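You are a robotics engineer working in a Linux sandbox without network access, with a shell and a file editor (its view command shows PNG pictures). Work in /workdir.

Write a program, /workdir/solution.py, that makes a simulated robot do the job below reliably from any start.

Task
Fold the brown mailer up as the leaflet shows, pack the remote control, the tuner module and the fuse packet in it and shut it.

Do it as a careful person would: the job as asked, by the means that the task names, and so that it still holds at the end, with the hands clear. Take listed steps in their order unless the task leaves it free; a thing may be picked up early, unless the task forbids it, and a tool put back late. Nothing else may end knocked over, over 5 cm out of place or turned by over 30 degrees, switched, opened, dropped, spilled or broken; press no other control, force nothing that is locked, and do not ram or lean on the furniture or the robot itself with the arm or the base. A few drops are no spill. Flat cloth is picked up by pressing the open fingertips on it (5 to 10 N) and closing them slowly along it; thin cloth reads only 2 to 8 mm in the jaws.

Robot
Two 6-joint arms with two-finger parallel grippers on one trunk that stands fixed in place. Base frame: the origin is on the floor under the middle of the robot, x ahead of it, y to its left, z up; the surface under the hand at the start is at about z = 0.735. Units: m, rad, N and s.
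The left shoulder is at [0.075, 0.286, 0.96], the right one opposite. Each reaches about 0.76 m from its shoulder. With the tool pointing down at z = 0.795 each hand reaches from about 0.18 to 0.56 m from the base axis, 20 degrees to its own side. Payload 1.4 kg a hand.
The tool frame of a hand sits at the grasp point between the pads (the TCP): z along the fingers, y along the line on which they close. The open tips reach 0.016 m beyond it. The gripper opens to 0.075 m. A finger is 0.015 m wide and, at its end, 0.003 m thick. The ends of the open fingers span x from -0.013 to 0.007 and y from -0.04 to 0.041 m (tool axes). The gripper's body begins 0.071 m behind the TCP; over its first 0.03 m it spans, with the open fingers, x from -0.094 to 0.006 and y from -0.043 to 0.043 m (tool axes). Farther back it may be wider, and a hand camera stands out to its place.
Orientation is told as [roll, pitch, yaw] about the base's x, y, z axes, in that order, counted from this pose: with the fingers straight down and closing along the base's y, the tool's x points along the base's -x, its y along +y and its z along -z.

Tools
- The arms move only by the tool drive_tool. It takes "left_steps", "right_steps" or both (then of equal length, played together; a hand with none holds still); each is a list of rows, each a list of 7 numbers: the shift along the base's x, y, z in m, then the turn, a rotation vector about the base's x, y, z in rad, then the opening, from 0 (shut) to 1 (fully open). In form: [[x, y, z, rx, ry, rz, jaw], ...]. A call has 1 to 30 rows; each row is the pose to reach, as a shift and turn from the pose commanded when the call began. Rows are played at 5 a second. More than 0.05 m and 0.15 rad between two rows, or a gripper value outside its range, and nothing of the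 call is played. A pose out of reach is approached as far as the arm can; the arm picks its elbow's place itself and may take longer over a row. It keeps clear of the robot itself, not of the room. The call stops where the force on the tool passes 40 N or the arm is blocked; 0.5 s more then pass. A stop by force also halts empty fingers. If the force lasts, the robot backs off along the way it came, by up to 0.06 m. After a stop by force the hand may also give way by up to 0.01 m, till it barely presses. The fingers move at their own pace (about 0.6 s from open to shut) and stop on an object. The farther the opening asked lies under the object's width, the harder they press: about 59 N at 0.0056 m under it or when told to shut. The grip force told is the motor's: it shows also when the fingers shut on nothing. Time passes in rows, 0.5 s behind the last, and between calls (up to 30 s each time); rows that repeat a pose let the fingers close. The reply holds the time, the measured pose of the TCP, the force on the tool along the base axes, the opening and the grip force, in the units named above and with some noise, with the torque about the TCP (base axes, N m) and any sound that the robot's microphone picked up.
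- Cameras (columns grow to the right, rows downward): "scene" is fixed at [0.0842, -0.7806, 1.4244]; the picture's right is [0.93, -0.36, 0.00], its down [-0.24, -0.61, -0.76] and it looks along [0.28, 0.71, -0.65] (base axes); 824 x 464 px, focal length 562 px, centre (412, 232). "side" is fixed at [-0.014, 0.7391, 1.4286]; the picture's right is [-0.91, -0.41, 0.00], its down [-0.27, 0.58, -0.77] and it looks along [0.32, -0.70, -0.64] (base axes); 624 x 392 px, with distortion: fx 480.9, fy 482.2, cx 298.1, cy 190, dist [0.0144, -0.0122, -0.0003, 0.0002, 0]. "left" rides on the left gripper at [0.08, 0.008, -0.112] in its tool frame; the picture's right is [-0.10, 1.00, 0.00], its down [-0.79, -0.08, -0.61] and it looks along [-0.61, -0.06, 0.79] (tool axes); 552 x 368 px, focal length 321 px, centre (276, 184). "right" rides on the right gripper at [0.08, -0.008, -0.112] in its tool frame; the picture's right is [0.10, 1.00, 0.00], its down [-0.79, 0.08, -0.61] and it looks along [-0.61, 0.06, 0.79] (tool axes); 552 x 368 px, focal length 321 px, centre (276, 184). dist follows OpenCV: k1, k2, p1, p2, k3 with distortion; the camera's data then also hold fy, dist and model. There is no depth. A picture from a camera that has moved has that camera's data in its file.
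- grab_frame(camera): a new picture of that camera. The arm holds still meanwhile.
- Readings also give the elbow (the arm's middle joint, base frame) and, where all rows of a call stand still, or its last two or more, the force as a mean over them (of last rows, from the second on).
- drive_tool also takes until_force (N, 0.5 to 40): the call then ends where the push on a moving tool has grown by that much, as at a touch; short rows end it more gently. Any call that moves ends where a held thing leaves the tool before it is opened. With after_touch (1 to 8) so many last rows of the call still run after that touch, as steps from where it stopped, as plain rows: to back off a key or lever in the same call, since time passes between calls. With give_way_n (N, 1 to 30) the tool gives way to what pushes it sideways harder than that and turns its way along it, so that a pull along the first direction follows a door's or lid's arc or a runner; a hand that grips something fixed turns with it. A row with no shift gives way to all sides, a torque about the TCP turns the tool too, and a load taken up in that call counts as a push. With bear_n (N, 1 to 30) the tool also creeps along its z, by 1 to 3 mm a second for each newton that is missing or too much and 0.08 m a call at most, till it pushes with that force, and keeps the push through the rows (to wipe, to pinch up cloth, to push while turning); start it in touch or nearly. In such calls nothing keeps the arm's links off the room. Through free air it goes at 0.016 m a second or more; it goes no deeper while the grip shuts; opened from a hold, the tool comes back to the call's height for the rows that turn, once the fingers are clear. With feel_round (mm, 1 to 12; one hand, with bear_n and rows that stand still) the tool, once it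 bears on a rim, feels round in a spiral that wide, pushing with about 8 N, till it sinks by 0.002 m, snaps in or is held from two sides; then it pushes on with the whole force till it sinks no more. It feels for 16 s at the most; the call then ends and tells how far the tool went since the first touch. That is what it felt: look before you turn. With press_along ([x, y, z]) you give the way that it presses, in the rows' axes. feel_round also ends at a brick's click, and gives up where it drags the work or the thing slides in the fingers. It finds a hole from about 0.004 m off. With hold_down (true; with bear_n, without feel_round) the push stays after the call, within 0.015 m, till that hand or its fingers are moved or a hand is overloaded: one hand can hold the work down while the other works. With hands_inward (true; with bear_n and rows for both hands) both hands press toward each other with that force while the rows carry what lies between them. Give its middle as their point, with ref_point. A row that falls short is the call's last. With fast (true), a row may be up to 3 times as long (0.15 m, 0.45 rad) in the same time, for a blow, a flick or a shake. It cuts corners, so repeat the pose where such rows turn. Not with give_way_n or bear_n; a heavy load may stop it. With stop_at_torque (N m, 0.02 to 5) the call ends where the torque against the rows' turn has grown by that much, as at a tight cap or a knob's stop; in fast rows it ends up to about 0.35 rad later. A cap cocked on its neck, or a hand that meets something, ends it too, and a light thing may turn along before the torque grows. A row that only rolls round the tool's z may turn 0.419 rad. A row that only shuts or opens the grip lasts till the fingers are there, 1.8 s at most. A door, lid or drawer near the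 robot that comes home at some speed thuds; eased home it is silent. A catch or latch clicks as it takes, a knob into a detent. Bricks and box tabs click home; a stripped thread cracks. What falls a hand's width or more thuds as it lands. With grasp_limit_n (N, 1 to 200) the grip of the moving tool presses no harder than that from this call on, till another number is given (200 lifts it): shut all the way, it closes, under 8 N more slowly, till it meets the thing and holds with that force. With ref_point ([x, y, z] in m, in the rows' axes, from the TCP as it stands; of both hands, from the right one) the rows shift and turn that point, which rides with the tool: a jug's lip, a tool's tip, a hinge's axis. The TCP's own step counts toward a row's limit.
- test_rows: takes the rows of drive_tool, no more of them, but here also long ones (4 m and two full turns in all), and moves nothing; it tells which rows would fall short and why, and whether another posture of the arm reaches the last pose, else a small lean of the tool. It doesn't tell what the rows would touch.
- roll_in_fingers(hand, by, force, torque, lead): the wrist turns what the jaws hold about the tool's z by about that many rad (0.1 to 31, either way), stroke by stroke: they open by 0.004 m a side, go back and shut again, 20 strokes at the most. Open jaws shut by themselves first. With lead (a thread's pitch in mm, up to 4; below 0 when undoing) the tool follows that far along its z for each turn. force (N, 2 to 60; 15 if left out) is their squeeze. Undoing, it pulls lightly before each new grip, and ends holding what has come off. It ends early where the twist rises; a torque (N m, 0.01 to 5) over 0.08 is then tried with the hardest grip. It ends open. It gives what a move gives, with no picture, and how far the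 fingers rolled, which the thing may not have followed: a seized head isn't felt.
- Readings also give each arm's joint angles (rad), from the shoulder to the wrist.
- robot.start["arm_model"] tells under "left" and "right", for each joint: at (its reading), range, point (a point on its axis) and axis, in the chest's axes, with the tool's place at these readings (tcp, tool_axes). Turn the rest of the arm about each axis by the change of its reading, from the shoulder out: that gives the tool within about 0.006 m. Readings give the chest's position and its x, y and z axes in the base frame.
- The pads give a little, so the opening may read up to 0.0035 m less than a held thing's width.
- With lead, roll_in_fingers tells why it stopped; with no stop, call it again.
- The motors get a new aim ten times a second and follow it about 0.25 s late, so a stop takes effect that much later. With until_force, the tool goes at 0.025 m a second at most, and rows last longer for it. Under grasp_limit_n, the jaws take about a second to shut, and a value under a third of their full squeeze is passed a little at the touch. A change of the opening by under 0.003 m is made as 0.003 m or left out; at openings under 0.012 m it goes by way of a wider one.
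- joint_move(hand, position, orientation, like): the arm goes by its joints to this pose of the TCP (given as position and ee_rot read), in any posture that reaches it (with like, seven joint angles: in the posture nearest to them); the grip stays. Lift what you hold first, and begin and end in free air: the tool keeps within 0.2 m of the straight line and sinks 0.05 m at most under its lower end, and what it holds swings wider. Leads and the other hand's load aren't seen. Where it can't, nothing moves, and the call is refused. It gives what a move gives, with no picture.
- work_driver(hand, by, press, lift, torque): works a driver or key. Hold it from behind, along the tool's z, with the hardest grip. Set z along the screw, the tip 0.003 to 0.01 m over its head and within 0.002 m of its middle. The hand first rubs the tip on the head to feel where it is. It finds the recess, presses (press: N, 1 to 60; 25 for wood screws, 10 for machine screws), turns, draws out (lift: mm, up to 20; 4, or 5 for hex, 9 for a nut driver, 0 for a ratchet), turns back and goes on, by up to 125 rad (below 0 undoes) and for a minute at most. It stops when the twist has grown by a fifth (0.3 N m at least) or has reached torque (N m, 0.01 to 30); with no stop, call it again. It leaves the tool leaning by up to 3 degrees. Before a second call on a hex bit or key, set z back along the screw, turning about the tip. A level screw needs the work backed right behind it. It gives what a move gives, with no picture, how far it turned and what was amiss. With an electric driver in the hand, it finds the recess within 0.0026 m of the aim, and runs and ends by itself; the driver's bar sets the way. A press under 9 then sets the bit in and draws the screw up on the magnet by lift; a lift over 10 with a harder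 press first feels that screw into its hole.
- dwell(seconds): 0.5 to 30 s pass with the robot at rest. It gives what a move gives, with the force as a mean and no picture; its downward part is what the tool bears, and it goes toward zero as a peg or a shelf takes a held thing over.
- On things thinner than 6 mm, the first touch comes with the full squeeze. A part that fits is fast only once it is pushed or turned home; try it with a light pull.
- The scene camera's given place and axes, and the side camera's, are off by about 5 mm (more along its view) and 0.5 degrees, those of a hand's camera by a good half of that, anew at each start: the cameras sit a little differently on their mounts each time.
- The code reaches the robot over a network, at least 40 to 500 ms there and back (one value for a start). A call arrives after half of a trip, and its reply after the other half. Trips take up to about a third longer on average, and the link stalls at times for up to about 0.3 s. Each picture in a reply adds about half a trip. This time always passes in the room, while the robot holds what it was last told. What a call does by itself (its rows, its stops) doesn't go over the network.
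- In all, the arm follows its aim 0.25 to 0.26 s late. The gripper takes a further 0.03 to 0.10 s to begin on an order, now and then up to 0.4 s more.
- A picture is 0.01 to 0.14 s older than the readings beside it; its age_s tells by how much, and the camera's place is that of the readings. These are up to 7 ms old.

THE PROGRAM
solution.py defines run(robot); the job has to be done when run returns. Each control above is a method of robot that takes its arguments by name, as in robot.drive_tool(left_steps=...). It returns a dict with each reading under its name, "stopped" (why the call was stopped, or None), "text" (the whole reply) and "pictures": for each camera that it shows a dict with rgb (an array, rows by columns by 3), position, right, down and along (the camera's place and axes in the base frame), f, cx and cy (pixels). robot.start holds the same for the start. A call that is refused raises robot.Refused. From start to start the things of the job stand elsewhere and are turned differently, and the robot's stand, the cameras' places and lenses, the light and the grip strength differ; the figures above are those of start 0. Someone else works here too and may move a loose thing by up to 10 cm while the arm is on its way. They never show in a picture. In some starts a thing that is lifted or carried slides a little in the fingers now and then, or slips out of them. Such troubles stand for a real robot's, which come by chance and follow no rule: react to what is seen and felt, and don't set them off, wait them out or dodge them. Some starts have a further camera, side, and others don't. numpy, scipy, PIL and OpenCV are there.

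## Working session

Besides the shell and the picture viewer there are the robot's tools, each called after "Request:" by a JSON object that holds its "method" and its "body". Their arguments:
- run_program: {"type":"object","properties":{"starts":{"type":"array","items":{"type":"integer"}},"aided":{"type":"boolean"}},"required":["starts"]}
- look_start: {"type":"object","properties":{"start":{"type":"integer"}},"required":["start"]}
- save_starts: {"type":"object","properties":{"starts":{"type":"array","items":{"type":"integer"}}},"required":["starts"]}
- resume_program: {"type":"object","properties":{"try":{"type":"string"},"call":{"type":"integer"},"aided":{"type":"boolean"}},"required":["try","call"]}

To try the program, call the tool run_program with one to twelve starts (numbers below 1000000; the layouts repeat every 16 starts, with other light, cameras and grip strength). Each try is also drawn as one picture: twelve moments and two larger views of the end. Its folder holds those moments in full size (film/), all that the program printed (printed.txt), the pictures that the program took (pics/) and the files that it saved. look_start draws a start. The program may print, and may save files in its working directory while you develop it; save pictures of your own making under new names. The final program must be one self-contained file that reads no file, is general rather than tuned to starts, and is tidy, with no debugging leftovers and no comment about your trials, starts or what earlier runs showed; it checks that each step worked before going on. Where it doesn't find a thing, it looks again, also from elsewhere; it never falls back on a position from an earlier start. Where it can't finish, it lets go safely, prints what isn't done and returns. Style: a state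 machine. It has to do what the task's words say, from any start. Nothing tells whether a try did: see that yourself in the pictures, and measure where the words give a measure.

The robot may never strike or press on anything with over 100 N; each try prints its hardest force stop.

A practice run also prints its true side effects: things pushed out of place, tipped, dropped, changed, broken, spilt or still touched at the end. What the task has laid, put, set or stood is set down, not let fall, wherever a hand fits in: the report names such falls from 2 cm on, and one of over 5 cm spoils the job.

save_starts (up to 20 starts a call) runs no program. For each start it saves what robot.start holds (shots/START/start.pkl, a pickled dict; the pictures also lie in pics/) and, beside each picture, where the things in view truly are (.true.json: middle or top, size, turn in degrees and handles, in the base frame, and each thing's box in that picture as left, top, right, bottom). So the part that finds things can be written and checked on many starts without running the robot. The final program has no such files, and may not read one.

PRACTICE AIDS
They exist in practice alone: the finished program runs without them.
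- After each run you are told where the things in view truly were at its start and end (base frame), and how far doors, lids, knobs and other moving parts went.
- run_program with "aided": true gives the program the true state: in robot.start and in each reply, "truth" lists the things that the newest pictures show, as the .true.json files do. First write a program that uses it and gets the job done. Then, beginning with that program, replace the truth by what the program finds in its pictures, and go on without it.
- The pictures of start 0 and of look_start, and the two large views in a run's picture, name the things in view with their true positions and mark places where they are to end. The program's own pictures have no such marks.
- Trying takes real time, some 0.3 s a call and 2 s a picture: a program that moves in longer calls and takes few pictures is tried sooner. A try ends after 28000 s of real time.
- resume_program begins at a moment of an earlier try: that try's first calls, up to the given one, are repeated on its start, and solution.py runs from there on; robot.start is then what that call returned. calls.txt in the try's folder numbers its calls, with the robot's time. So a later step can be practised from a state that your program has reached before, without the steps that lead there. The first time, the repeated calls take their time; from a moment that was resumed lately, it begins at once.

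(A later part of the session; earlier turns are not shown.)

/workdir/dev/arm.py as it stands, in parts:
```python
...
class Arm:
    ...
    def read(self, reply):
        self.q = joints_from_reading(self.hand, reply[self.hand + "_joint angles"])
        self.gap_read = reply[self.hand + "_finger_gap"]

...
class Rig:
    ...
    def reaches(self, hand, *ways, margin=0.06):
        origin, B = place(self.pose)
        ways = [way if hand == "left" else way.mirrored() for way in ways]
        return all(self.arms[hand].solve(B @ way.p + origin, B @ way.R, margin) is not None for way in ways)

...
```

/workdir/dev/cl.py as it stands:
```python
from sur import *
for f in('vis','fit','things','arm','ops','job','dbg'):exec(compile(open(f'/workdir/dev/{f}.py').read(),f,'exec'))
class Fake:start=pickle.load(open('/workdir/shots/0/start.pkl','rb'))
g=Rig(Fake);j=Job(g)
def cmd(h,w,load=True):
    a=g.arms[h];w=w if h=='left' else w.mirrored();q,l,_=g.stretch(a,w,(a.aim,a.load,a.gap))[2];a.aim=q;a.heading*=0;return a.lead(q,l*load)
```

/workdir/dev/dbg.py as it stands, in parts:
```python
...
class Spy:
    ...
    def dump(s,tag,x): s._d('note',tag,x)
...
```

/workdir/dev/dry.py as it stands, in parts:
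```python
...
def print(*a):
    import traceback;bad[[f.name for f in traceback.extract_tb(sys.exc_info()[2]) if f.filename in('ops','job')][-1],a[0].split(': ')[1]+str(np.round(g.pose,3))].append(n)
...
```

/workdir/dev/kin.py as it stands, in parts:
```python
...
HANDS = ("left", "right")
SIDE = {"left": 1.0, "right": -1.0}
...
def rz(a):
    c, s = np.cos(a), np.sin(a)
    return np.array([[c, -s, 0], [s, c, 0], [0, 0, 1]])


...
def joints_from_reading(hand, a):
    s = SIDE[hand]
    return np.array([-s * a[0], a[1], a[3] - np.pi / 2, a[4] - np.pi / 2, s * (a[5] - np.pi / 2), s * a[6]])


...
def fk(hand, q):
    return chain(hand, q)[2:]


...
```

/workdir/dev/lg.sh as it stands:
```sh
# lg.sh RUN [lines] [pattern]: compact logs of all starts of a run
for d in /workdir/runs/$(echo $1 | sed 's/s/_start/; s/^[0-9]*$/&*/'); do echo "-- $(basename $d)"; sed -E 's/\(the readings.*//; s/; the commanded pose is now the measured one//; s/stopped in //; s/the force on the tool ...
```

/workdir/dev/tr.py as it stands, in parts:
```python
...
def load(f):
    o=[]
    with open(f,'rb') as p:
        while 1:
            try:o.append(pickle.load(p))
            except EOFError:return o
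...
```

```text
truly, at the end (base frame, m): brown mailer middle [0.396, 0.003, 0.747], turned -87.0 degrees; brown mailer right wall top middle [0.4, -0.092, 0.819], turned to 88.3 degrees (shut 90.0, open 0.0); brown mailer left wall top middle [0.391, 0.098, 0.819], turned to 88.7 degrees (shut 90.0, open 0.0); brown mailer right outer wall middle [0.4, -0.095, 0.783], turned to 89.6 degrees (shut 90.0, open 0.0); brown mailer left outer wall middle [0.391, 0.101, 0.783], turned to 89.6 degrees (shut 90.0, open 0.0); brown mailer right lid wing middle [0.401, -0.084, 0.79], turned to 90.0 degrees (shut 90.0, open 0.0); brown mailer right inner wall middle [0.4, -0.088, 0.784], turned to 91.1 degrees (shut 90.0, open 0.0); brown mailer left lid wing middle [0.394, 0.09, 0.79], turned to 90.8 degrees (shut 90.0, open 0.0); brown mailer left inner wall middle [0.392, 0.094, 0.784], turned to 90.7 degrees (shut 90.0, open 0.0); brown mailer lid middle [0.396, 0.003, 0.816], turned to 91.4 degrees (shut 90.0, open 0.0); brown mailer front wall middle [0.339, 0.0, 0.783], turned to 89.3 degrees (shut 90.0, open 0.0); brown mailer back wall middle [0.452, 0.006, 0.783], turned to 91.0 degrees (shut 90.0, open 0.0); black work board middle [0.441, 0.006, 0.74], turned -90.0 degrees
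truly, parts that move: brown mailer left front ear turns from 90 (shut) to 0 (open) degrees: -0 at the start, -1.2 to 172 on the way, 89.5 at the end; brown mailer right front ear turns from 90 (shut) to 0 (open) degrees: -0 at the start, -1.2 to 172 on the way, 89.5 at the end; brown mailer right outer wall turns from 90 (shut) to 0 (open) degrees: 0 at the start, -0.4 to 90.4 on the way, 89.6 at the end; brown mailer front wall turns from 90 (shut) to 0 (open) degrees: 0 at the start, 0 to 129 on the way, 89.3 at the end; brown mailer right wall top turns from 90 (shut) to 0 (open) degrees: -0 at the start, -0 to 90.4 on the way, 88.3 at the end; brown mailer right inner wall turns from 90 (shut) to 0 (open) degrees: -0 at the start, -0 to 123.7 on the way, 91.1 at the end; brown mailer left outer wall turns from 90 (shut) to 0 (open) degrees: 0 at the start, 0 to 90.3 on the way, 89.6 at the end; brown mailer left wall top turns from 90 (shut) to 0 (open) degrees: -0 at the start, -0 to 90.4 on the way, 88.7 at the end

start 58: the program ran to its end; ended at 594 s after 360 calls; force stops 0; side effects: none; picture: runs/036_start58/film.png
truly, at the start (base frame, m): brown mailer middle [0.461, -0.034, 0.747], turned -90.0 degrees; remote control middle [0.477, 0.343, 0.754], turned 27.0 degrees; brown mailer inside top [0.465, -0.034, 0.749], turned -90.0 degrees; tuner module middle [0.625, -0.382, 0.754], turned 97.0 degrees; fuse packet middle [0.419, -0.42, 0.754], turned -88.0 degrees; brown mailer left front ear middle [0.37, 0.086, 0.747], turned to -0.0 degrees (shut 90.0, open 0.0); brown mailer front wall middle [0.369, -0.034, 0.747], turned to 0.0 degrees (shut 90.0, open 0.0); brown mailer right front ear middle [0.37, -0.154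, 0.747], turned to -0.0 degrees (shut 90.0, open 0.0); brown mailer right inner wall middle [0.461, -0.245, 0.747], turned to -0.0 degrees (shut 90.0, open 0.0); brown mailer right wall top middle [0.461, -0.207, 0.747], turned to -0.0 degrees (shut 90.0, open 0.0); brown mailer right outer wall middle [0.461, -0.168, 0.747], turned to 0.0 degrees (shut 90.0, open 0.0); brown mailer left outer wall middle [0.461, 0.1, 0.747], turned to 0.0 degrees (shut 90.0, open 0.0); brown mailer left wall top middle [0.461, 0.139, 0.747], turned to -0.0 degrees (shut 90.0, open 0.0); brown mailer left inner wall middle [0.461, 0.177, 0.747], turned to -0.0 degrees (shut 90.0, open 0.0); brown mailer right back ear middle [0.551, -0.154, 0.747], turned to 0.0 degrees (shut 90.0, open 0.0); brown mailer left back ear middle [0.551, 0.086, 0.747], turned to 0.0 degrees (shut 90.0, open 0.0)
truly, at the end (base frame, m): brown mailer middle [0.398, -0.033, 0.747], turned -90.0 degrees; brown mailer right wall top middle [0.398, -0.128, 0.819], turned to 89.1 degrees (shut 90.0, open 0.0); brown mailer left wall top middle [0.398, 0.062, 0.819], turned to 88.6 degrees (shut 90.0, open 0.0); brown mailer right outer wall middle [0.398, -0.132, 0.783], turned to 89.6 degrees (shut 90.0, open 0.0); brown mailer right lid wing middle [0.399, -0.12, 0.79], turned to 90.7 degrees (shut 90.0, open 0.0); brown mailer left outer wall middle [0.398, 0.065, 0.783], turned to 89.6 degrees (shut 90.0, open 0.0); brown mailer right inner wall middle [0.398, -0.125, 0.784], turned to 90.3 degrees (shut 90.0, open 0.0); brown mailer left lid wing middle [0.399, 0.054, 0.79], turned to 90.4 degrees (shut 90.0, open 0.0); brown mailer left inner wall middle [0.398, 0.058, 0.784], turned to 90.8 degrees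 (shut 90.0, open 0.0); brown mailer lid middle [0.398, -0.033, 0.816], turned to 91.3 degrees (shut 90.0, open 0.0); brown mailer front wall middle [0.341, -0.033, 0.783], turned to 89.3 degrees (shut 90.0, open 0.0); brown mailer back wall middle [0.453, -0.033, 0.783], turned to 91.1 degrees (shut 90.0, open 0.0); black work board middle [0.541, -0.034, 0.74], turned -90.0 degrees
truly, parts that move: brown mailer left front ear turns from 90 (shut) to 0 (open) degrees: -0 at the start, -2.1 to 172 on the way, 89.5 at the end; brown mailer front wall turns from 90 (shut) to 0 (open) degrees: 0 at the start, 0 to 135.7 on the way, 89.3 at the end; brown mailer right front ear turns from 90 (shut) to 0 (open) degrees: -0 at the start, -2.1 to 172 on the way, 89.5 at the end; brown mailer right inner wall turns from 90 (shut) to 0 (open) degrees: -0 at the start, -0 to 124.1 on the way, 90.3 at the end; brown mailer right wall top turns from 90 (shut) to 0 (open) degrees: -0 at the start, -0 to 91.1 on the way, 89.1 at the end; brown mailer right outer wall turns from 90 (shut) to 0 (open) degrees: 0 at the start, 0 to 90.4 on the way, 89.6 at the end; brown mailer left outer wall turns from 90 (shut) to 0 (open) degrees: 0 at the start, -0.1 to 90.4 on the way, 89.6 at the end; brown mailer left wall top turns from 90 (shut) to 0 (open) degrees: -0 at the start, -0.1 to 90 on the way, 88.6 at the end

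start 59: the program ran to its end; ended at 604 s after 339 calls; force stops 0; side effects: none; picture: runs/036_start59/film.png
truly, at the start (base frame, m): brown mailer middle [0.361, -0.005, 0.747], turned -89.0 degrees; remote control middle [0.348, 0.371, 0.754], turned 121.0 degrees; brown mailer inside top [0.365, -0.004, 0.749], turned -89.0 degrees; tuner module middle [0.524, -0.369, 0.754], turned 142.0 degrees; fuse packet middle [0.392, -0.407, 0.754], turned 145.0 degrees; brown mailer right wall top middle [0.362, -0.177, 0.747], turned to -0.0 degrees (shut 90.0, open 0.0); brown mailer right inner wall middle [0.363, -0.216, 0.747], turned to -0.0 degrees (shut 90.0, open 0.0); brown mailer right outer wall middle [0.362, -0.138, 0.747], turned to 0.0 degrees (shut 90.0, open 0.0); brown mailer right front ear middle [0.271, -0.125, 0.747], turned to -0.0 degrees (shut 90.0, open 0.0); brown mailer front wall middle [0.269, -0.005, 0.747], turned to 0.0 degrees (shut 90.0, open 0.0); brown mailer left front ear middle [0.269, 0.115, 0.747], turned to -0.0 degrees (shut 90.0, open 0.0); brown mailer right back ear middle [0.452, -0.124, 0.747], turned to 0.0 degrees (shut 90.0, open 0.0); brown mailer left outer wall middle [0.359, 0.129, 0.747], turned to 0.0 degrees (shut 90.0, open 0.0); brown mailer left wall top middle [0.359, 0.168, 0.747], turned to -0.0 degrees (shut 90.0, open 0.0); brown mailer left inner wall middle [0.359, 0.207, 0.747], turned to -0.0 degrees (shut 90.0, open 0.0); brown mailer right lid wing middle [0.544, -0.116, 0.747], turned to 0.0 degrees (shut 90.0, open 0.0)
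truly, at the end (base frame, m): brown mailer middle [0.395, -0.006, 0.747], turned -87.0 degrees; brown mailer right wall top middle [0.4, -0.101, 0.819], turned to 89.3 degrees (shut 90.0, open 0.0); brown mailer left wall top middle [0.39, 0.089, 0.819], turned to 88.3 degrees (shut 90.0, open 0.0); brown mailer right outer wall middle [0.4, -0.104, 0.783], turned to 89.6 degrees (shut 90.0, open 0.0); brown mailer left outer wall middle [0.39, 0.093, 0.783], turned to 89.6 degrees (shut 90.0, open 0.0); brown mailer right lid wing middle [0.401, -0.092, 0.79], turned to 91.1 degrees (shut 90.0, open 0.0); brown mailer right inner wall middle [0.4, -0.097, 0.784], turned to 90.1 degrees (shut 90.0, open 0.0); brown mailer left lid wing middle [0.392, 0.08, 0.79], turned to 91.6 degrees (shut 90.0, open 0.0); brown mailer left inner wall middle [0.39, 0.085, 0.784], turned to 91.1 degrees (shut 90.0, open 0.0); brown mailer lid middle [0.395, -0.006, 0.816], turned to 91.3 degrees (shut 90.0, open 0.0); brown mailer front wall middle [0.338, -0.009, 0.783], turned to 89.3 degrees (shut 90.0, open 0.0); brown mailer back wall middle [0.451, -0.003, 0.783], turned to 91.1 degrees (shut 90.0, open 0.0); black work board middle [0.441, -0.004, 0.74], turned -89.0 degrees
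truly, parts that move: brown mailer right wall top turns from 90 (shut) to 0 (open) degrees: -0 at the start, -0 to 91.3 on the way, 89.3 at the end; brown mailer right inner wall turns from 90 (shut) to 0 (open) degrees: -0 at the start, -0 to 123.5 on the way, 90.1 at the end; brown mailer right outer wall turns from 90 (shut) to 0 (open) degrees: 0 at the start, 0 to 90.4 on the way, 89.6 at the end; brown mailer right front ear turns from 90 (shut) to 0 (open) degrees: -0 at the start, -1.4 to 172 on the way, 89.5 at the end; brown mailer front wall turns from 90 (shut) to 0 (open) degrees: 0 at the start, 0 to 135.4 on the way, 89.3 at the end; brown mailer left front ear turns from 90 (shut) to 0 (open) degrees: -0 at the start, -1.4 to 172 on the way, 89.5 at the end; brown mailer right back ear turns from 90 (shut) to 0 (open) degrees: 0 at the start, 0 to 172 on the way, 89.5 at the end; brown mailer left outer wall turns from 90 (shut) to 0 (open) degrees: 0 at the start, 0 to 90.4 on the way, 89.6 at the end

start 60: the program ran to its end; ended at 576 s after 327 calls; force stops 0; side effects: none; picture: runs/036_start60/film.png
truly, at the start (base frame, m): brown mailer middle [0.367, -0.02, 0.747], turned -90.0 degrees; remote control middle [0.41, 0.402, 0.754], turned 123.0 degrees; brown mailer inside top [0.371, -0.02, 0.749], turned -90.0 degrees; tuner module middle [0.517, -0.24, 0.754], turned 100.0 degrees; fuse packet middle [0.377, -0.439, 0.754], turned -29.0 degrees; brown mailer left front ear middle [0.276, 0.1, 0.747], turned to -0.0 degrees (shut 90.0, open 0.0); brown mailer front wall middle [0.275, -0.02, 0.747], turned to 0.0 degrees (shut 90.0, open 0.0); brown mailer right inner wall middle [0.367, -0.231, 0.747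], turned to -0.0 degrees (shut 90.0, open 0.0); brown mailer right wall top middle [0.367, -0.193, 0.747], turned to -0.0 degrees (shut 90.0, open 0.0); brown mailer left outer wall middle [0.367, 0.114, 0.747], turned to 0.0 degrees (shut 90.0, open 0.0); brown mailer right outer wall middle [0.367, -0.154, 0.747], turned to 0.0 degrees (shut 90.0, open 0.0); brown mailer left wall top middle [0.367, 0.153, 0.747], turned to -0.0 degrees (shut 90.0, open 0.0); brown mailer right front ear middle [0.276, -0.14, 0.747], turned to -0.0 degrees (shut 90.0, open 0.0); brown mailer left inner wall middle [0.367, 0.191, 0.747], turned to -0.0 degrees (shut 90.0, open 0.0); brown mailer right back ear middle [0.458, -0.14, 0.747], turned to 0.0 degrees (shut 90.0, open 0.0); brown mailer left back ear middle [0.458, 0.1, 0.747], turned to 0.0 degrees (shut 90.0, open 0.0)
truly, at the end (base frame, m): brown mailer middle [0.393, -0.014, 0.747], turned -90.0 degrees; brown mailer right wall top middle [0.392, -0.109, 0.819], turned to 88.6 degrees (shut 90.0, open 0.0); brown mailer left wall top middle [0.393, 0.081, 0.819], turned to 88.2 degrees (shut 90.0, open 0.0); brown mailer right outer wall middle [0.392, -0.113, 0.783], turned to 89.6 degrees (shut 90.0, open 0.0); brown mailer left outer wall middle [0.393, 0.085, 0.783], turned to 89.6 degrees (shut 90.0, open 0.0); brown mailer right lid wing middle [0.394, -0.101, 0.79], turned to 89.3 degrees (shut 90.0, open 0.0); brown mailer right inner wall middle [0.392, -0.105, 0.784], turned to 90.8 degrees (shut 90.0, open 0.0); brown mailer left lid wing middle [0.395, 0.072, 0.79], turned to 91.5 degrees (shut 90.0, open 0.0); brown mailer left inner wall middle [0.393, 0.077, 0.784], turned to 91.2 degrees (shut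 90.0, open 0.0); brown mailer lid middle [0.393, -0.014, 0.816], turned to 91.3 degrees (shut 90.0, open 0.0); brown mailer front wall middle [0.336, -0.014, 0.783], turned to 89.3 degrees (shut 90.0, open 0.0); brown mailer back wall middle [0.448, -0.014, 0.783], turned to 91.1 degrees (shut 90.0, open 0.0); black work board middle [0.447, -0.02, 0.74], turned -90.0 degrees
truly, parts that move: brown mailer left front ear turns from 90 (shut) to 0 (open) degrees: -0 at the start, -2 to 172 on the way, 89.5 at the end; brown mailer front wall turns from 90 (shut) to 0 (open) degrees: 0 at the start, 0 to 135.6 on the way, 89.3 at the end; brown mailer right inner wall turns from 90 (shut) to 0 (open) degrees: -0 at the start, -0 to 124.5 on the way, 90.8 at the end; brown mailer right wall top turns from 90 (shut) to 0 (open) degrees: -0 at the start, -0 to 90.5 on the way, 88.6 at the end; brown mailer left outer wall turns from 90 (shut) to 0 (open) degrees: 0 at the start, 0 to 90.4 on the way, 89.6 at the end; brown mailer right outer wall turns from 90 (shut) to 0 (open) degrees: 0 at the start, 0 to 90.4 on the way, 89.6 at the end; brown mailer left wall top turns from 90 (shut) to 0 (open) degrees: -0 at the start, -0 to 89.6 on the way, 88.2 at the end; brown mailer right front ear turns from 90 (shut) to 0 (open) degrees: -0 at the start, -2 to 172 on the way, 89.5 at the end

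start 61: the program ran to its end; ended at 704 s after 331 calls; force stops 0; side effects: none; picture: runs/036_start61/film.png
truly, at the start (base frame, m): brown mailer middle [0.361, -0.002, 0.747], turned -91.0 degrees; remote control middle [0.435, 0.416, 0.754], turned -142.0 degrees; brown mailer inside top [0.365, -0.002, 0.749], turned -91.0 degrees; tuner module middle [0.471, -0.368, 0.754], turned 106.0 degrees; fuse packet middle [0.304, -0.357, 0.754], turned 150.0 degrees; brown mailer right inner wall middle [0.359, -0.214, 0.747], turned to -0.0 degrees (shut 90.0, open 0.0); brown mailer right wall top middle [0.359, -0.175, 0.747], turned to -0.0 degrees (shut 90.0, open 0.0); brown mailer right outer wall middle [0.359, -0.136, 0.747], turned to 0.0 degrees (shut 90.0, open 0.0); brown mailer right front ear middle [0.269, -0.122, 0.747], turned to -0.0 degrees (shut 90.0, open 0.0); brown mailer right back ear middle [0.45, -0.124, 0.747], turned to 0.0 degrees (shut 90.0, open 0.0); brown mailer left front ear middle [0.272, 0.119, 0.747], turned to -0.0 degrees (shut 90.0, open 0.0); brown mailer front wall middle [0.269, -0.001, 0.747], turned to 0.0 degrees (shut 90.0, open 0.0); brown mailer left outer wall middle [0.362, 0.132, 0.747], turned to 0.0 degrees (shut 90.0, open 0.0); brown mailer left wall top middle [0.363, 0.17, 0.747], turned to -0.0 degrees (shut 90.0, open 0.0); brown mailer left inner wall middle [0.363, 0.209, 0.747], turned to -0.0 degrees (shut 90.0, open 0.0); brown mailer right lid wing middle [0.542, -0.118, 0.747], turned to 0.0 degrees (shut 90.0, open 0.0)
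truly, at the end (base frame, m): brown mailer middle [0.408, 0.005, 0.747], turned -92.0 degrees; brown mailer left wall top middle [0.412, 0.101, 0.819], turned to 80.9 degrees (shut 90.0, open 0.0); brown mailer right wall top middle [0.405, -0.09, 0.819], turned to 88.5 degrees (shut 90.0, open 0.0); brown mailer left outer wall middle [0.412, 0.104, 0.783], turned to 89.7 degrees (shut 90.0, open 0.0); brown mailer left inner wall middle [0.412, 0.097, 0.785], turned to 98.4 degrees (shut 90.0, open 0.0); brown mailer right outer wall middle [0.405, -0.093, 0.783], turned to 89.6 degrees (shut 90.0, open 0.0); brown mailer right lid wing middle [0.407, -0.082, 0.79], turned to 90.2 degrees (shut 90.0, open 0.0); brown mailer right inner wall middle [0.405, -0.086, 0.784], turned to 90.9 degrees (shut 90.0, open 0.0); brown mailer lid middle [0.409, 0.005, 0.816], turned to 91.3 degrees (shut 90.0, open 0.0); brown mailer front wall middle [0.352, 0.007, 0.783], turned to 89.3 degrees (shut 90.0, open 0.0); brown mailer back wall middle [0.464, 0.003, 0.783], turned to 91.1 degrees (shut 90.0, open 0.0); black work board middle [0.441, -0.003, 0.74], turned -91.0 degrees
truly, parts that move: brown mailer right inner wall turns from 90 (shut) to 0 (open) degrees: -0 at the start, -0 to 124.1 on the way, 90.9 at the end; brown mailer right wall top turns from 90 (shut) to 0 (open) degrees: -0 at the start, -0 to 90.5 on the way, 88.5 at the end; brown mailer right outer wall turns from 90 (shut) to 0 (open) degrees: 0 at the start, 0 to 90.4 on the way, 89.6 at the end; brown mailer right front ear turns from 90 (shut) to 0 (open) degrees: -0 at the start, -1.3 to 172 on the way, 89.5 at the end; brown mailer right back ear turns from 90 (shut) to 0 (open) degrees: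 0 at the start, 0 to 168.9 on the way, 89.5 at the end; brown mailer left front ear turns from 90 (shut) to 0 (open) degrees: -0 at the start, -1.3 to 170.8 on the way, 89.5 at the end; brown mailer front wall turns from 90 (shut) to 0 (open) degrees: 0 at the start, 0 to 133 on the way, 89.3 at the end; brown mailer left outer wall turns from 90 (shut) to 0 (open) degrees: 0 at the start, 0 to 90.4 on the way, 89.7 at the end

start 62: the program ran to its end; ended at 779 s after 393 calls; force stops 2, the hardest at 40 N; side effects: none; picture: runs/036_start62/film.png
truly, at the start (base frame, m): brown mailer middle [0.367, -0.07, 0.747], turned -90.0 degrees; remote control middle [0.37, 0.34, 0.754], turned 83.0 degrees; brown mailer inside top [0.371, -0.07, 0.749], turned -90.0 degrees; tuner module middle [0.579, -0.333, 0.754], turned -142.0 degrees; fuse packet middle [0.45, -0.409, 0.754], turned -147.0 degrees; brown mailer left front ear middle [0.276, 0.05, 0.747], turned to -0.0 degrees (shut 90.0, open 0.0); brown mailer front wall middle [0.275, -0.07, 0.747], turned to 0.0 degrees (shut 90.0, open 0.0); brown mailer left outer wall middle [0.367, 0.064, 0.747], turned to 0.0 degrees (shut 90.0, open 0.0); brown mailer left wall top middle [0.367, 0.103, 0.747], turned to -0.0 degrees (shut 90.0, open 0.0); brown mailer left inner wall middle [0.367, 0.141, 0.747], turned to -0.0 degrees (shut 90.0, open 0.0); brown mailer left back ear middle [0.458, 0.05, 0.747], turned to 0.0 degrees (shut 90.0, open 0.0); black work board middle [0.447, -0.07, 0.74], turned -90.0 degrees; brown mailer back wall middle [0.459, -0.07, 0.747], turned to -0.0 degrees (shut 90.0, open 0.0); brown mailer right front ear middle [0.276, -0.19, 0.747],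 turned to -0.0 degrees (shut 90.0, open 0.0); brown mailer right outer wall middle [0.367, -0.204, 0.747], turned to 0.0 degrees (shut 90.0, open 0.0); brown mailer left lid wing middle [0.549, 0.043, 0.747], turned to 0.0 degrees (shut 90.0, open 0.0)
truly, at the end (base frame, m): brown mailer middle [0.389, -0.031, 0.747], turned -89.0 degrees; brown mailer right wall top middle [0.392, -0.126, 0.819], turned to 87.6 degrees (shut 90.0, open 0.0); brown mailer left wall top middle [0.387, 0.064, 0.819], turned to 87.5 degrees (shut 90.0, open 0.0); brown mailer right outer wall middle [0.392, -0.13, 0.783], turned to 89.6 degrees (shut 90.0, open 0.0); brown mailer left outer wall middle [0.387, 0.067, 0.783], turned to 89.6 degrees (shut 90.0, open 0.0); brown mailer right lid wing middle [0.393, -0.118, 0.79], turned to 90.9 degrees (shut 90.0, open 0.0); brown mailer right inner wall middle [0.391, -0.122, 0.784], turned to 91.9 degrees (shut 90.0, open 0.0); brown mailer left inner wall middle [0.387, 0.06, 0.784], turned to 92.0 degrees (shut 90.0, open 0.0); brown mailer lid middle [0.39, -0.031, 0.816], turned to 91.3 degrees (shut 90.0, open 0.0); brown mailer front wall middle [0.332, -0.032, 0.783], turned to 89.3 degrees (shut 90.0, open 0.0); black work board middle [0.447, -0.07, 0.74], turned -90.0 degrees; brown mailer back wall middle [0.445, -0.03, 0.783], turned to 91.1 degrees (shut 90.0, open 0.0)
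truly, parts that move: brown mailer left front ear turns from 90 (shut) to 0 (open) degrees: -0 at the start, -1.6 to 172 on the way, 89.5 at the end; brown mailer front wall turns from 90 (shut) to 0 (open) degrees: 0 at the start, 0 to 135.4 on the way, 89.3 at the end; brown mailer left outer wall turns from 90 (shut) to 0 (open) degrees: 0 at the start, -0.1 to 90.4 on the way, 89.6 at the end; brown mailer left wall top turns from 90 (shut) to 0 (open) degrees: -0 at the start, -0 to 90.1 on the way, 87.5 at the end; brown mailer left inner wall turns from 90 (shut) to 0 (open) degrees: -0 at the start, -0 to 124.2 on the way, 92 at the end; brown mailer left back ear turns from 90 (shut) to 0 (open) degrees: 0 at the start, 0 to 172 on the way, 89.5 at the end; brown mailer back wall turns from 90 (shut) to 0 (open) degrees: -0 at the start, -0.2 to 91.1 on the way, 91.1 at the end; brown mailer right front ear turns from 90 (shut) to 0 (open) degrees: -0 at the start, -1.6 to 172 on the way, 89.5 at the end

start 63: the program ran to its end; ended at 612 s after 360 calls; force stops 0; side effects: none; picture: runs/036_start63/film.png
truly, at the start (base frame, m): brown mailer middle [0.412, 0.04, 0.747], turned -89.0 degrees; remote control middle [0.466, 0.417, 0.754], turned 109.0 degrees; brown mailer inside top [0.416, 0.04, 0.749], turned -89.0 degrees; tuner module middle [0.615, -0.301, 0.754], turned -157.0 degrees; fuse packet middle [0.444, -0.306, 0.754], turned -99.0 degrees; brown mailer left front ear middle [0.32, 0.159, 0.747], turned to -0.0 degrees (shut 90.0, open 0.0); brown mailer front wall middle [0.32, 0.039, 0.747], turned to 0.0 degrees (shut 90.0, open 0.0); brown mailer left outer wall middle [0.41, 0.174, 0.747], turned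 to 0.0 degrees (shut 90.0, open 0.0); brown mailer left wall top middle [0.41, 0.213, 0.747], turned to -0.0 degrees (shut 90.0, open 0.0); brown mailer left inner wall middle [0.409, 0.251, 0.747], turned to -0.0 degrees (shut 90.0, open 0.0); brown mailer right front ear middle [0.322, -0.081, 0.747], turned to -0.0 degrees (shut 90.0, open 0.0); brown mailer left back ear middle [0.501, 0.161, 0.747], turned to 0.0 degrees (shut 90.0, open 0.0); black work board middle [0.492, 0.041, 0.74], turned -89.0 degrees; brown mailer back wall middle [0.504, 0.041, 0.747], turned to -0.0 degrees (shut 90.0, open 0.0); brown mailer right outer wall middle [0.413, -0.094, 0.747], turned to 0.0 degrees (shut 90.0, open 0.0); brown mailer right wall top middle [0.413, -0.133, 0.747], turned to -0.0 degrees (shut 90.0, open 0.0)
truly, at the end (base frame, m): brown mailer middle [0.389, 0.02, 0.747], turned -90.0 degrees; brown mailer left wall top middle [0.388, 0.116, 0.819], turned to 87.9 degrees (shut 90.0, open 0.0); brown mailer right wall top middle [0.389, -0.075, 0.819], turned to 88.5 degrees (shut 90.0, open 0.0); brown mailer left outer wall middle [0.388, 0.119, 0.783], turned to 89.6 degrees (shut 90.0, open 0.0); brown mailer right outer wall middle [0.389, -0.078, 0.783], turned to 89.6 degrees (shut 90.0, open 0.0); brown mailer left lid wing middle [0.39, 0.108, 0.79], turned to 89.4 degrees (shut 90.0, open 0.0); brown mailer left inner wall middle [0.388, 0.112, 0.784], turned to 91.5 degrees (shut 90.0, open 0.0); brown mailer right lid wing middle [0.391, -0.066, 0.79], turned to 91.3 degrees (shut 90.0, open 0.0); brown mailer right inner wall middle [0.389, -0.071, 0.784], turned to 90.9 degrees (shut 90.0, open 0.0); brown mailer lid middle [0.389, 0.02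, 0.816], turned to 91.3 degrees (shut 90.0, open 0.0); brown mailer front wall middle [0.332, 0.02, 0.783], turned to 89.3 degrees (shut 90.0, open 0.0); brown mailer back wall middle [0.445, 0.021, 0.783], turned to 91.1 degrees (shut 90.0, open 0.0); black work board middle [0.492, 0.04, 0.74], turned -89.0 degrees
truly, parts that move: brown mailer left front ear turns from 90 (shut) to 0 (open) degrees: -0 at the start, -2.2 to 172 on the way, 89.5 at the end; brown mailer front wall turns from 90 (shut) to 0 (open) degrees: 0 at the start, 0 to 135.7 on the way, 89.3 at the end; brown mailer left outer wall turns from 90 (shut) to 0 (open) degrees: 0 at the start, 0 to 90.4 on the way, 89.6 at the end; brown mailer left wall top turns from 90 (shut) to 0 (open) degrees: -0 at the start, -0.1 to 90.6 on the way, 87.9 at the end; brown mailer left inner wall turns from 90 (shut) to 0 (open) degrees: -0 at the start, -0 to 123.4 on the way, 91.5 at the end; brown mailer right front ear turns from 90 (shut) to 0 (open) degrees: -0 at the start, -2.2 to 172 on the way, 89.5 at the end; brown mailer left back ear turns from 90 (shut) to 0 (open) degrees: 0 at the start, 0 to 172 on the way, 89.5 at the end; brown mailer back wall turns from 90 (shut) to 0 (open) degrees: -0 at the start, -0.2 to 91.1 on the way, 91.1 at the end
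```

```bash
cd /workdir/dev; mkdir -p old036; cp kin.py model.py vis.py fit.py things.py arm.py ops.py job.py old036/; sh lg.sh 036s50 22 | cut -c1-170;  sh lg.sh 036s61 200 'first_side|lift_side|!|second_side|release|lock'; sh lg.sh 036 200 'TROUBLE|40 N|END [^d]' | grep -v '^--' | cut -c1-150 | head -30
```

```text
-- 036_start50
290 first_side (364,-78,0) rfe=91 front=75
379 raise_back (402,-71,-1) rfe=112 rbe=86 back=87 lfe=128 lbe=89 ?lfe-35 ?rfe-19
393 first_side (403,-71,-1) rfe=119 front=92 lfe=88
407 lift_side (404,-73,-1) ri=18 ro=3
416 ! row 7 (right hand): left
418 ! row 3 (left hand): the arm was blocked
424 ! row 1 (left hand): the arm was blocked
431 ! row 1 (left hand): the arm was blocked
431 TROUBLE raising the back wall and locking one side wall: row 1 (left hand): the arm was blocked ['first_side', 'close_side', 'roll_side']
443 work (381,-104,-2) rfe=87 rt=28 ri=70 ro=51 front=72 rbe=83 back=80 lfe=73 lbe=80 q0.25 ?x+30 ?y+21 ?yaw+2 ?front+9 ?lbe+16 ?lo+15 ?li+5 ?rbe+8 ?ro-10 ?rt-24
450 work (381,-104,-2)  q0.31 ?x+30 ?yaw+3 ?front+4 ?ro+23 ?rt-25 ?ri-27
457 work (381,-104,-2)  q0.26 ?x+32 ?y+14 ?lfe+15 ?lbe+8 ?lo+12 ?li+8 ?ro-8 ?rt-25
459 TROUBLE raising the back wall and locking one side wall: the mailer is not to be made out []
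468 work (381,-104,-2)  q0.25 ?x+27 ?y+17 ?front+12 ?lfe+19 ?lbe+9 ?lo+10 ?li+12 ?ro-11 ?rt-24
475 work (381,-104,-2)  q0.34 ?x+29 ?yaw+2 ?front+5 ?lo+12 ?li+6 ?rfe+9 ?ro+8 ?rt-24 ?ri-13
482 work (381,-104,-2)  q0.28 ?x+33 ?lbe-9 ?lo+8 ?li+6 ?rfe+9 ?ro+24 ?rt-25 ?ri-34
483 TROUBLE raising the back wall and locking one side wall: the mailer is not to be made out []
492 work (381,-104,-2)  q0.27 ?x+29 ?y+15 ?yaw+2 ?front+10 ?lfe+20 ?lbe+6 ?lo+13 ?li+8 ?ro-6 ?rt-24
499 work (381,-104,-2)  q0.32 ?x+30 ?yaw+2 ?front+4 ?lo+13 ?li+6 ?ro+24 ?rt-25 ?ri-28
506 work (381,-104,-2)  q0.26 ?x+19 ?y+8 ?yaw+5 ?front+17 ?lfe+19 ?lbe+10 ?li+13 ?rt-25 ?ri-12
508 TROUBLE raising the back wall and locking one side wall: the mailer is not to be made out []
508 END first_side
-- 036_start61
249 ! row 30 (left hand): left
307 first_side (358,11,0) lfe=76 front=74 ?lfe+18
354 first_side (410,12,0) rfe=88 front=87 lbe=78 ?rfe+6
370 lift_side (410,12,0) front=84 lo=3 li=20 ?rfe+7
380 ! row 8 (left hand): left
387 ! row 22 (left hand): left
400 !  heard: click, click
412 second_side (411,12,0) rfe=73 lfe=90 front=87 lo=90 lt=81 li=99 lbe=90 ?lt+9 ?li-9
428 lift_side (411,11,0) ri=19 ro=3 ?lt+8 ?li-9
438 ! row 8 (right hand): left
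445 ! row 22 (right hand): left
453 !  heard: click, click
466 release (412,12,0) ri=90 rt=90 ro=90 rfe=90 ?lt+8 ?li-7
184 ! row 28 (right hand):  40 N 
431 TROUBLE raising the back wall and locking one side wall: row 1 (left hand): the arm was blocked ['first_side', 'close_side', 'roll_side']
459 TROUBLE raising the back wall and locking one side wall: the mailer is not to be made out []
483 TROUBLE raising the back wall and locking one side wall: the mailer is not to be made out []
508 TROUBLE raising the back wall and locking one side wall: the mailer is not to be made out []
508 END first_side
352 ! row 2 (left hand):  40 N 
344 ! row 2 (right hand):  40 N 
485 TROUBLE packing the three things: the remote control is not squarely in the jaws ['pack', 'pick', 'check_held']
331 TROUBLE raising the back wall and locking one side wall: the long walls are not held upright ['first_side']
510 TROUBLE bending the tuck flap: row 1 (right hand): the arm was blocked (hand on something outside) ['bend_flap', 'crease_flap', 'go']
542 TROUBLE bending the tuck flap: row 1 (right hand): the arm was blocked (hand on something outside) ['bend_flap', 'crease_flap', 'go']
429 TROUBLE packing the three things: the tuner module is not squarely in the jaws ['pack', 'pick', 'check_held']
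366 ! row 2 (right hand):  40 N 
373 ! row 2 (left hand):  40 N 
530 TROUBLE packing the three things: the remote control is not squarely in the jaws ['pack', 'carry_in', 'check_held']
```

```bash
cd /workdir/dev; sh lg.sh 036 200 'raise_back|first_side \(|crease_flap|TROUBLE|blocked' | grep -v 'made out' | cut -c1-130 | sed 's/TROUBLE [a-z ]*://' | awk '/^--/{printf "\n%s\n",$0;next}{printf "%s | ",$0}' | cut -c1-620
```

```text
-- 036_start49
285 first_side (371,-94,-2) rfe=83 front=73 | 328 raise_back (408,-94,0) rbe=87 lbe=87 back=89 | 342 first_side (408,-94,0) rfe=72 lfe=89 front=90 rbe=82 ?lfe+11 | 574 crease_flap (394,-27,0) flap=42 | 594 crease_flap (394,-28,0) flap=50 | 
-- 036_start50
290 first_side (364,-78,0) rfe=91 front=75 | 379 raise_back (402,-71,-1) rfe=112 rbe=86 back=87 lfe=128 lbe=89 ?lfe-35 ?rfe-19 | 393 first_side (403,-71,-1) rfe=119 front=92 lfe=88 | 418 ! row 3 (left hand): the arm was blocked | 424 ! row 1 (left hand): the arm was blocked | 431 ! row 1 (left hand): the arm was blocked | 431  row 1 (left hand): the arm was blocked ['first_side', 'close_side', ' | 
-- 036_start51
307 first_side (358,96,-1) lfe=82 front=73 ?lfe+7 | 352 raise_back (408,100,0) lbe=88 rbe=87 back=89 ?lfe+6 | 368 first_side (408,100,0) rfe=88 lfe=73 front=90 | 610 crease_flap (393,22,-1) flap=54 | 
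-- 036_start52
309 first_side (375,3,-1) lfe=75 front=77 ?lfe+21 | 342 raise_back (410,5,1) lbe=87 rbe=89 back=88 ?lfe+20 | 360 first_side (409,4,2) front=91 rfe=88 lbe=79 | 485  the remote control is not squarely in the jaws ['pack', 'pick', 'check_held'] | 663 crease_flap (407,4,2) flap=42 | 686 crease_flap (407,4,2) flap=48 | 
-- 036_start54
287 first_side (360,-43,3) front=74 rfe=88 ?li-5 | 316 raise_back (400,-42,1) lfe=114 lbe=86 back=87 ro=3 rbe=86 ?lfe-21 | 331 first_side (400,-42,1) lfe=107 lbe=90 rbe=84 rfe=76 ?lfe-14 | 331  the long walls are not held upright ['first_side'] | 371 raise_back (410,-38,-1) back=84 | 386 first_side (410,-38,-1) lfe=89 front=91 rbe=77 | 633 crease_flap (398,-23,0) flap=41 | 655 crease_flap (397,-23,0) flap=49 | 
-- 036_start56
240 first_side (360,-5,0) rfe=77 front=75 ?rfe+20 | 283 raise_back (409,-4,1) rbe=88 lbe=86 back=88 ?rfe+19 | 295 first_side (408,-3,1) lfe=88 front=89 rbe=82 ?lfe+6 | 487 crease_flap (403,-3,2) back=91 flap=33 | 498 ! row 12 (right hand): the arm was blocked (hand on something outside) | 505 ! row 1 (right hand): the arm was blocked (hand on something outside) | 510 ! row 1 (right hand): the arm was blocked (hand on something outside) | 510  row 1 (right hand): the arm was blocked (hand on something outside) ['bend_flap', 'crease_flap' | 531 ! row 12 (right hand): the arm was blocked (hand on something outside) 
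-- 036_start58
261 first_side (388,-23,0) front=76 rfe=78 ?rfe+14 ?ri-5 | 288 raise_back (406,-22,1) rbe=87 lbe=87 back=88 ?rfe+14 | 301 first_side (406,-22,1) lfe=90 front=91 rfe=74 rbe=81 ?lfe+7 | 429  the tuner module is not squarely in the jaws ['pack', 'pick', 'check_held'] | 513 crease_flap (401,-22,1) flap=42 | 532 crease_flap (401,-23,1) flap=50 | 
-- 036_start59
250 first_side (366,-5,0) rfe=74 front=76 ?rfe+20 | 280 raise_back (406,-6,0) lbe=86 back=88 ?rfe+20 | 293 first_side (406,-5,1) front=89 lfe=88 rbe=83 ?lfe+7 | 499 crease_flap (403,-6,1) back=91 flap=37 | 519 crease_flap (403,-6,2) flap=44 | 540 crease_flap (403,-7,2) flap=47 | 
-- 036_start60
246 first_side (375,-27,1) front=76 rfe=78 ?rfe+11 | 274 raise_back (404,-27,0) rbe=87 lbe=87 back=88 ?rfe+10 | 288 first_side (404,-27,0) lfe=88 front=90 rfe=72 rbe=81 | 491 crease_flap (400,-27,0) flap=41 | 512 crease_flap (400,-28,1) flap=66 | 
-- 036_start61
307 first_side (358,11,0) lfe=76 front=74 ?lfe+18 | 338 raise_back (411,12,0) rbe=87 lbe=87 back=89 ?lfe+18 | 354 first_side (410,12,0) rfe=88 front=87 lbe=78 ?rfe+6 | 603 crease_flap (408,14,-1) lid=3 flap=41 ?lt+8 ?li-8 | 627 crease_flap (406,15,-1) flap=49 ?lt+8 ?li-8 | 
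-- 036_start62
319 first_side (366,-62,1) front=77 rfe=80 ?rfe+16 | 365 raise_back (407,-63,0) lbe=87 back=89 rbe=88 ?rfe+16 | 383 first_side (406,-63,1) lfe=87 front=90 rbe=82 ?lfe+7 | 530  the remote control is not squarely in the jaws ['pack', 'carry_in', 'check_held'] | 684 crease_flap (390,-24,1) flap=42 | 706 crease_flap (389,-25,1) flap=53 | 
-- 036_start63
260 first_side (378,43,-1) lfe=74 front=76 ?lfe+19 | 300 raise_back (409,39,1) lbe=86 back=88 ?lfe+19 | 313 first_side (409,40,1) front=89 rfe=89 lbe=77 rbe=88 | 532 crease_flap (394,23,-2) flap=40 | 551 crease_flap (393,24,-2) flap=50 | 
```

```bash
cd /workdir/dev; python3 tips.py 036s56 470 500 lid flap | head -14; sh lg.sh 036s56 9 | cut -c1-100; for s in 59 60; do python3 tips.py 036s$s 470 540 lid flap | grep -E 'g4[0-4]'; done;  sh lg.sh 036 200 'tuck \(|press_lid' | cut -d' ' -f2,4- | xargs | sed 's/036_start/\n/g; s/tuck//g'
```

```text
471 r (56,-32,211) p-1 o50 g2 F-2,-2,2 lid=1 flap=-3 
475 r (14,-35,187) p73 o76 g2 F-1,1,4 lid=7 flap=67 
478 r (17,-37,160) p78 o80 g42 F-3,-1,8 lid=11 flap=63 
482 r (-46,-191,229) p58 o66 g32 F2,-0,-1 lid=1 flap=33 
485 r (-62,-237,183) p16 o36 g75 F-2,-0,-1 lid=1 flap=33 
492 r (27,-33,214) p38 o56 g2 F-2,-2,-1 lid=2 flap=34 
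495 r (13,-34,190) p74 o76 g2 F-0,-1,4 lid=2 flap=72 
498 r (16,-36,167) p80 o81 g43 F0,1,0 lid=6 flap=68 stop
499 l (-52,240,181) p14 o37 g75 F0,-1,0 r (17,-36,167) p80 o81 g43 F-1,-1,1 lid=6 flap=68 
500 l (-52,239,181) p14 o37 g75 F0,1,0 r (17,-37,167) p80 o81 g43 F-0,-1,2 lid=6 flap=68 
-- 036_start56
537 ! row 1 (right hand): the arm was blocked (hand on something outside)
542 ! row 1 (right hand): the arm was blocked (hand on something outside)
542 TROUBLE bending the tuck flap: row 1 (right hand): the arm was blocked (hand on something outsid
552 work (400,-5,4) flap=50
577 crease_wings (393,-5,3) rw=50 lw=50
592 flatten_wings (394,-5,3) rw=90 lw=91
600 tuck (394,-5,3) lid=6 flap=125
615 tuck (394,-5,3) lid=91 flap=88
615 END done
489 r (19,-39,162) p78 o80 g42 F-2,-2,8 lid=7 flap=70 
510 r (21,-37,161) p78 o80 g42 F-2,-2,8 lid=3 flap=82 
530 r (-3,-48,93) p59 o64 g42 F-2,-1,1 lid=1 flap=62 
482 r (19,-39,162) p78 o80 g43 F-3,-1,7 lid=3 flap=78 
502 r (13,-38,140) p71 o75 g42 F-2,-1,6 lid=1 flap=123 

49  lid=5 flap=127  lid=91 flap=88 
50 
51  lid=6 flap=126  lid=91 flap=88 q0.65 
52  lid=5 flap=128  back=91 lid=91 flap=88 q0.65 
54  lid=7 flap=125  lid=91 flap=88 
56  lid=6 flap=125  lid=91 flap=88 
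58  lid=4 flap=128  back=91 lid=91 flap=88 
59  lid=5 flap=125  lid=91 flap=88 q0.64 
60  lid=5 flap=126  back=91 lid=91 flap=88 q0.65 
61  lid=6 flap=126 ?lt+9 ?li-8  lid=91 flap=88 ?lt+9 ?li-8 
62  lid=6 flap=127  lid=91 flap=88 q0.66 
63  lid=6 flap=126  back=91 lid=91 flap=88 q0.66
```

```bash
cd /workdir/dev; python3 - <<'EOF'
exec(open('cl.py').read())
from tr import load
E=pickle.load(open('/tmp/errors.pkl','rb'))[:10]
for s in (49,50,51,52,54,56,58,59,60,61,62,63):
    see=next(r for n,k,r in load(f'../runs/036_start{s}/log.pkl') if (n,k)==('note','see'));E.append({h:see['arms'][h][2] for h in HANDS})
pickle.dump(E,open('/tmp/errors.pkl','wb'))
grip=j.ear_grip
for x,y,wall in ((.41,0,44),(.41,.05,44),(.41,.1,44),(.40,.07,44),(.41,.1,54),(.41,.1,62),(.41,.07,54),(.41,.07,62)):
    o=[]
    for e in E:
        for h in HANDS:
            g.arms[h].errors=e[h];g.pose=np.array([x,-y*SIDE[h],0])
            o.append(next((s for s in range(50,-30,-2) if g.reaches(h,grip(wall,s),grip(wall,s,0,12))),-30))
    print(x,y,wall,np.percentile(o,[0,10,25,50]))
EOF
python3 tips.py 036s54 295 317 back front lfe; python3 tips.py 036s60 256 274 back front lfe
```

```text
0.41 0 44 [42. 45. 48. 50.]
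0.41 0.05 44 [38. 40. 44. 46.]
0.41 0.1 44 [32. 34. 38. 40.]
0.4 0.07 44 [36. 40. 44. 46.]
0.41 0.1 54 [42. 45. 48. 50.]
0.41 0.1 62 [50. 50. 50. 50.]
0.41 0.07 54 [46. 48. 50. 50.]
0.41 0.07 62 [50. 50. 50. 50.]
298 l (71,100,39) p21 o21 g2 F-3,-0,0 r (69,-103,39) p22 o20 g2 F-3,1,-1 back=35 lfe=93 
299 l (72,101,47) p22 o21 g2 F-0,-1,-3 r (69,-102,45) p22 o21 g2 F1,1,-4 back=33 lfe=93 
301 l (128,95,40) p21 o22 g2 F-4,1,1 r (115,-107,37) p23 o20 g2 F-0,-1,1 back=35 lfe=93 
306 l (119,98,33) p-10 o14 g2 F1,-2,-1 back=36 lfe=92 
310 r (111,-107,39) p-7 o16 g2 F-4,-0,-0 back=36 lfe=92 
314 l (66,93,13) p41 o6 g2 F-1,2,4 r (63,-96,23) p43 o1 g2 F2,1,6 back=87 lfe=114 
256 l (70,102,37) p23 o21 g2 F-2,0,-0 r (69,-100,38) p23 o22 g2 F-3,1,0 back=33 lfe=93 
257 l (70,102,44) p23 o22 g2 F0,-0,-2 r (69,-100,45) p24 o22 g2 F-1,2,-2 back=31 lfe=93 
259 l (105,100,35) p23 o22 g2 F-2,-0,2 r (101,-103,36) p24 o21 g2 F-1,-1,3 back=34 lfe=93 
264 l (104,101,39) p-9 o16 g2 F1,-1,2 back=34 lfe=93 
269 r (107,-103,37) p-7 o16 g2 F-3,1,0 back=34 lfe=93 
273 l (60,94,33) p47 o3 g2 F-4,3,15 r (64,-96,39) p49 o1 g2 F-6,-1,15 back=88 lfe=93 
```

```bash
cd /workdir/dev; python3 tips.py 036s50 290 380 back lfe rfe | awk 'NR<=8||NR>=20' ; python3 tips.py 033s34 445 475 back lfe rfe | tail -5; python3 - <<'EOF'
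from tr import *
import glob
for d in sorted(glob.glob('../runs/03[36]_start*')):
    last=None
    for n,k,r in load(d+'/log.pkl'):
        if n=='drive_tool':last=r
        if (n,k)==('note','see') and r['tag']=='raise_back':
            o=np.array([*r['pose'][:2],.746]);B=rz(r['pose'][2]);s=''
            for h in HANDS:
                e=r['arms'][h][2];p,R=fk(h,joints_from_reading(h,last[h+'_joint angles'])+e[:6]);p=B.T@(p+e[6:9]+.015*R[:,2]-o)
                s+=' (%.0f,%.0f)p%.0f G%.0f g%.1f'%(p[0]*1e3,p[2]*1e3,np.degrees(np.arctan2(R[0,2],-R[2,2])),last[h+'_gripper_force'],last[h+'_finger_gap']*1e3)
            print(d[-2:],s,end=' |' if int(d[-1])%2 else '\n');break
EOF
```

```text
296 l (98,103,29) p3 o21 g2 F0,-1,0 r (94,-100,18) p1 o21 g2 F0,0,4 back=0 rfe=91 
300 l (76,101,43) p30 o23 g2 F-5,3,3 r (76,-103,35) p29 o22 g2 F-2,-0,1 back=28 lfe=92 rfe=91 
301 l (76,102,44) p30 o23 g2 F-0,-0,-2 r (77,-103,39) p29 o23 g2 F0,0,-2 back=26 lfe=92 rfe=91 
303 l (121,102,41) p30 o24 g2 F-5,3,5 r (119,-103,32) p29 o22 g2 F1,0,2 back=27 lfe=92 rfe=91 
307 l (130,96,34) p9 o21 g2 F6,-3,5 back=28 lfe=92 rfe=91 
312 r (123,-102,36) p9 o19 g2 F-2,-0,0 back=27 lfe=92 
316 l (116,102,40) p20 o20 g2 F-3,1,-0 r (115,-101,41) p20 o20 g2 F-4,0,0 back=38 lfe=92 rfe=91 
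317 l (116,102,44) p20 o20 g2 F0,-1,-2 r (116,-101,47) p20 o21 g2 F0,0,-2 back=35 lfe=92 rfe=91 
355 l (113,103,37) p7 o18 g2 F-0,-1,4 lfe=92 rfe=91 
359 r (114,-103,37) p8 o18 g2 F-1,0,4 lfe=92 rfe=91 
364 l (96,115,20) p3 o13 g2 F-1,1,-1 r (122,-103,47) p9 o17 g2 F-2,-1,2 lfe=92 rfe=91 
364 l (108,108,51) p6 o16 g2 F5,-3,-2 r (125,-102,56) p10 o18 g2 F0,2,-1 lfe=92 rfe=91 
366 l (114,102,37) p8 o18 g2 F1,-1,2 r (115,-102,39) p8 o18 g2 F0,-0,2 lfe=92 rfe=91 
370 l (115,101,37) p8 o18 g2 F-1,-0,3 lfe=92 rfe=91 
373 r (114,-103,37) p8 o18 g2 F1,0,4 lfe=92 rfe=91 
377 l (64,102,23) p52 o1 g2 F-7,4,14 r (67,-91,26) p52 o4 g2 F-3,0,12 back=87 lfe=128 rfe=112 
456 l (79,102,45) p12 o18 g2 F2,-1,-2 r (86,-100,50) p12 o19 g2 F-0,1,-1 back=40 lfe=95 rfe=86 
457 l (78,102,35) p12 o18 g2 F0,-1,-0 r (85,-100,43) p12 o19 g2 F1,0,3 back=44 lfe=95 rfe=86 
462 l (77,100,24) p4 o17 g2 F6,-3,0 lfe=95 rfe=86 
467 r (80,-99,41) p4 o16 g2 F-3,1,0 lfe=95 rfe=86 
471 l (26,102,16) p49 o-1 g2 F-3,3,7 r (39,-86,31) p50 o7 g2 F-5,1,15 back=88 lfe=125 rfe=86 
32  (33,37)p46 G59 g1.9 (31,42)p47 G59 g1.9
33  (33,29)p52 G55 g2.1 (30,34)p52 G55 g2.1 |34  (32,16)p49 G59 g2.1 (28,31)p50 G59 g2.1
35  (29,35)p52 G55 g2.1 (28,34)p52 G55 g2.1 |36  (31,36)p46 G57 g2.1 (30,40)p47 G57 g2.1
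37  (36,33)p48 G56 g2.2 (33,36)p48 G56 g2.2 |38  (25,25)p44 G51 g2.1 (29,28)p45 G51 g2.1
39  (34,38)p46 G50 g2.1 (30,38)p46 G50 g2.1 |40  (31,36)p46 G60 g2.0 (29,23)p44 G60 g2.0
41  (35,36)p50 G55 g2.0 (30,37)p50 G56 g2.0 |49  (31,32)p50 G55 g2.1 (30,36)p50 G54 g2.1 |50  (24,23)p52 G59 g2.0 (31,26)p52 G59 g2.0
51  (30,32)p52 G55 g2.0 (30,36)p52 G55 g2.0 |52  (29,35)p49 G57 g2.0 (24,37)p50 G57 g2.0
54  (23,13)p41 G51 g2.1 (26,23)p43 G52 g2.1
56  (28,28)p45 G60 g2.0 (27,32)p46 G60 g2.0
58  (35,35)p50 G55 g2.2 (31,32)p49 G56 g2.2
59  (29,34)p47 G52 g2.2 (30,34)p48 G52 g2.2 |60  (30,33)p47 G56 g2.0 (36,39)p49 G56 g2.0
61  (29,33)p46 G52 g2.1 (29,34)p47 G52 g2.1 |62  (32,36)p46 G55 g2.1 (31,37)p46 G55 g2.1
63  (30,38)p46 G58 g2.0 (35,39)p47 G58 g2.0 |
```

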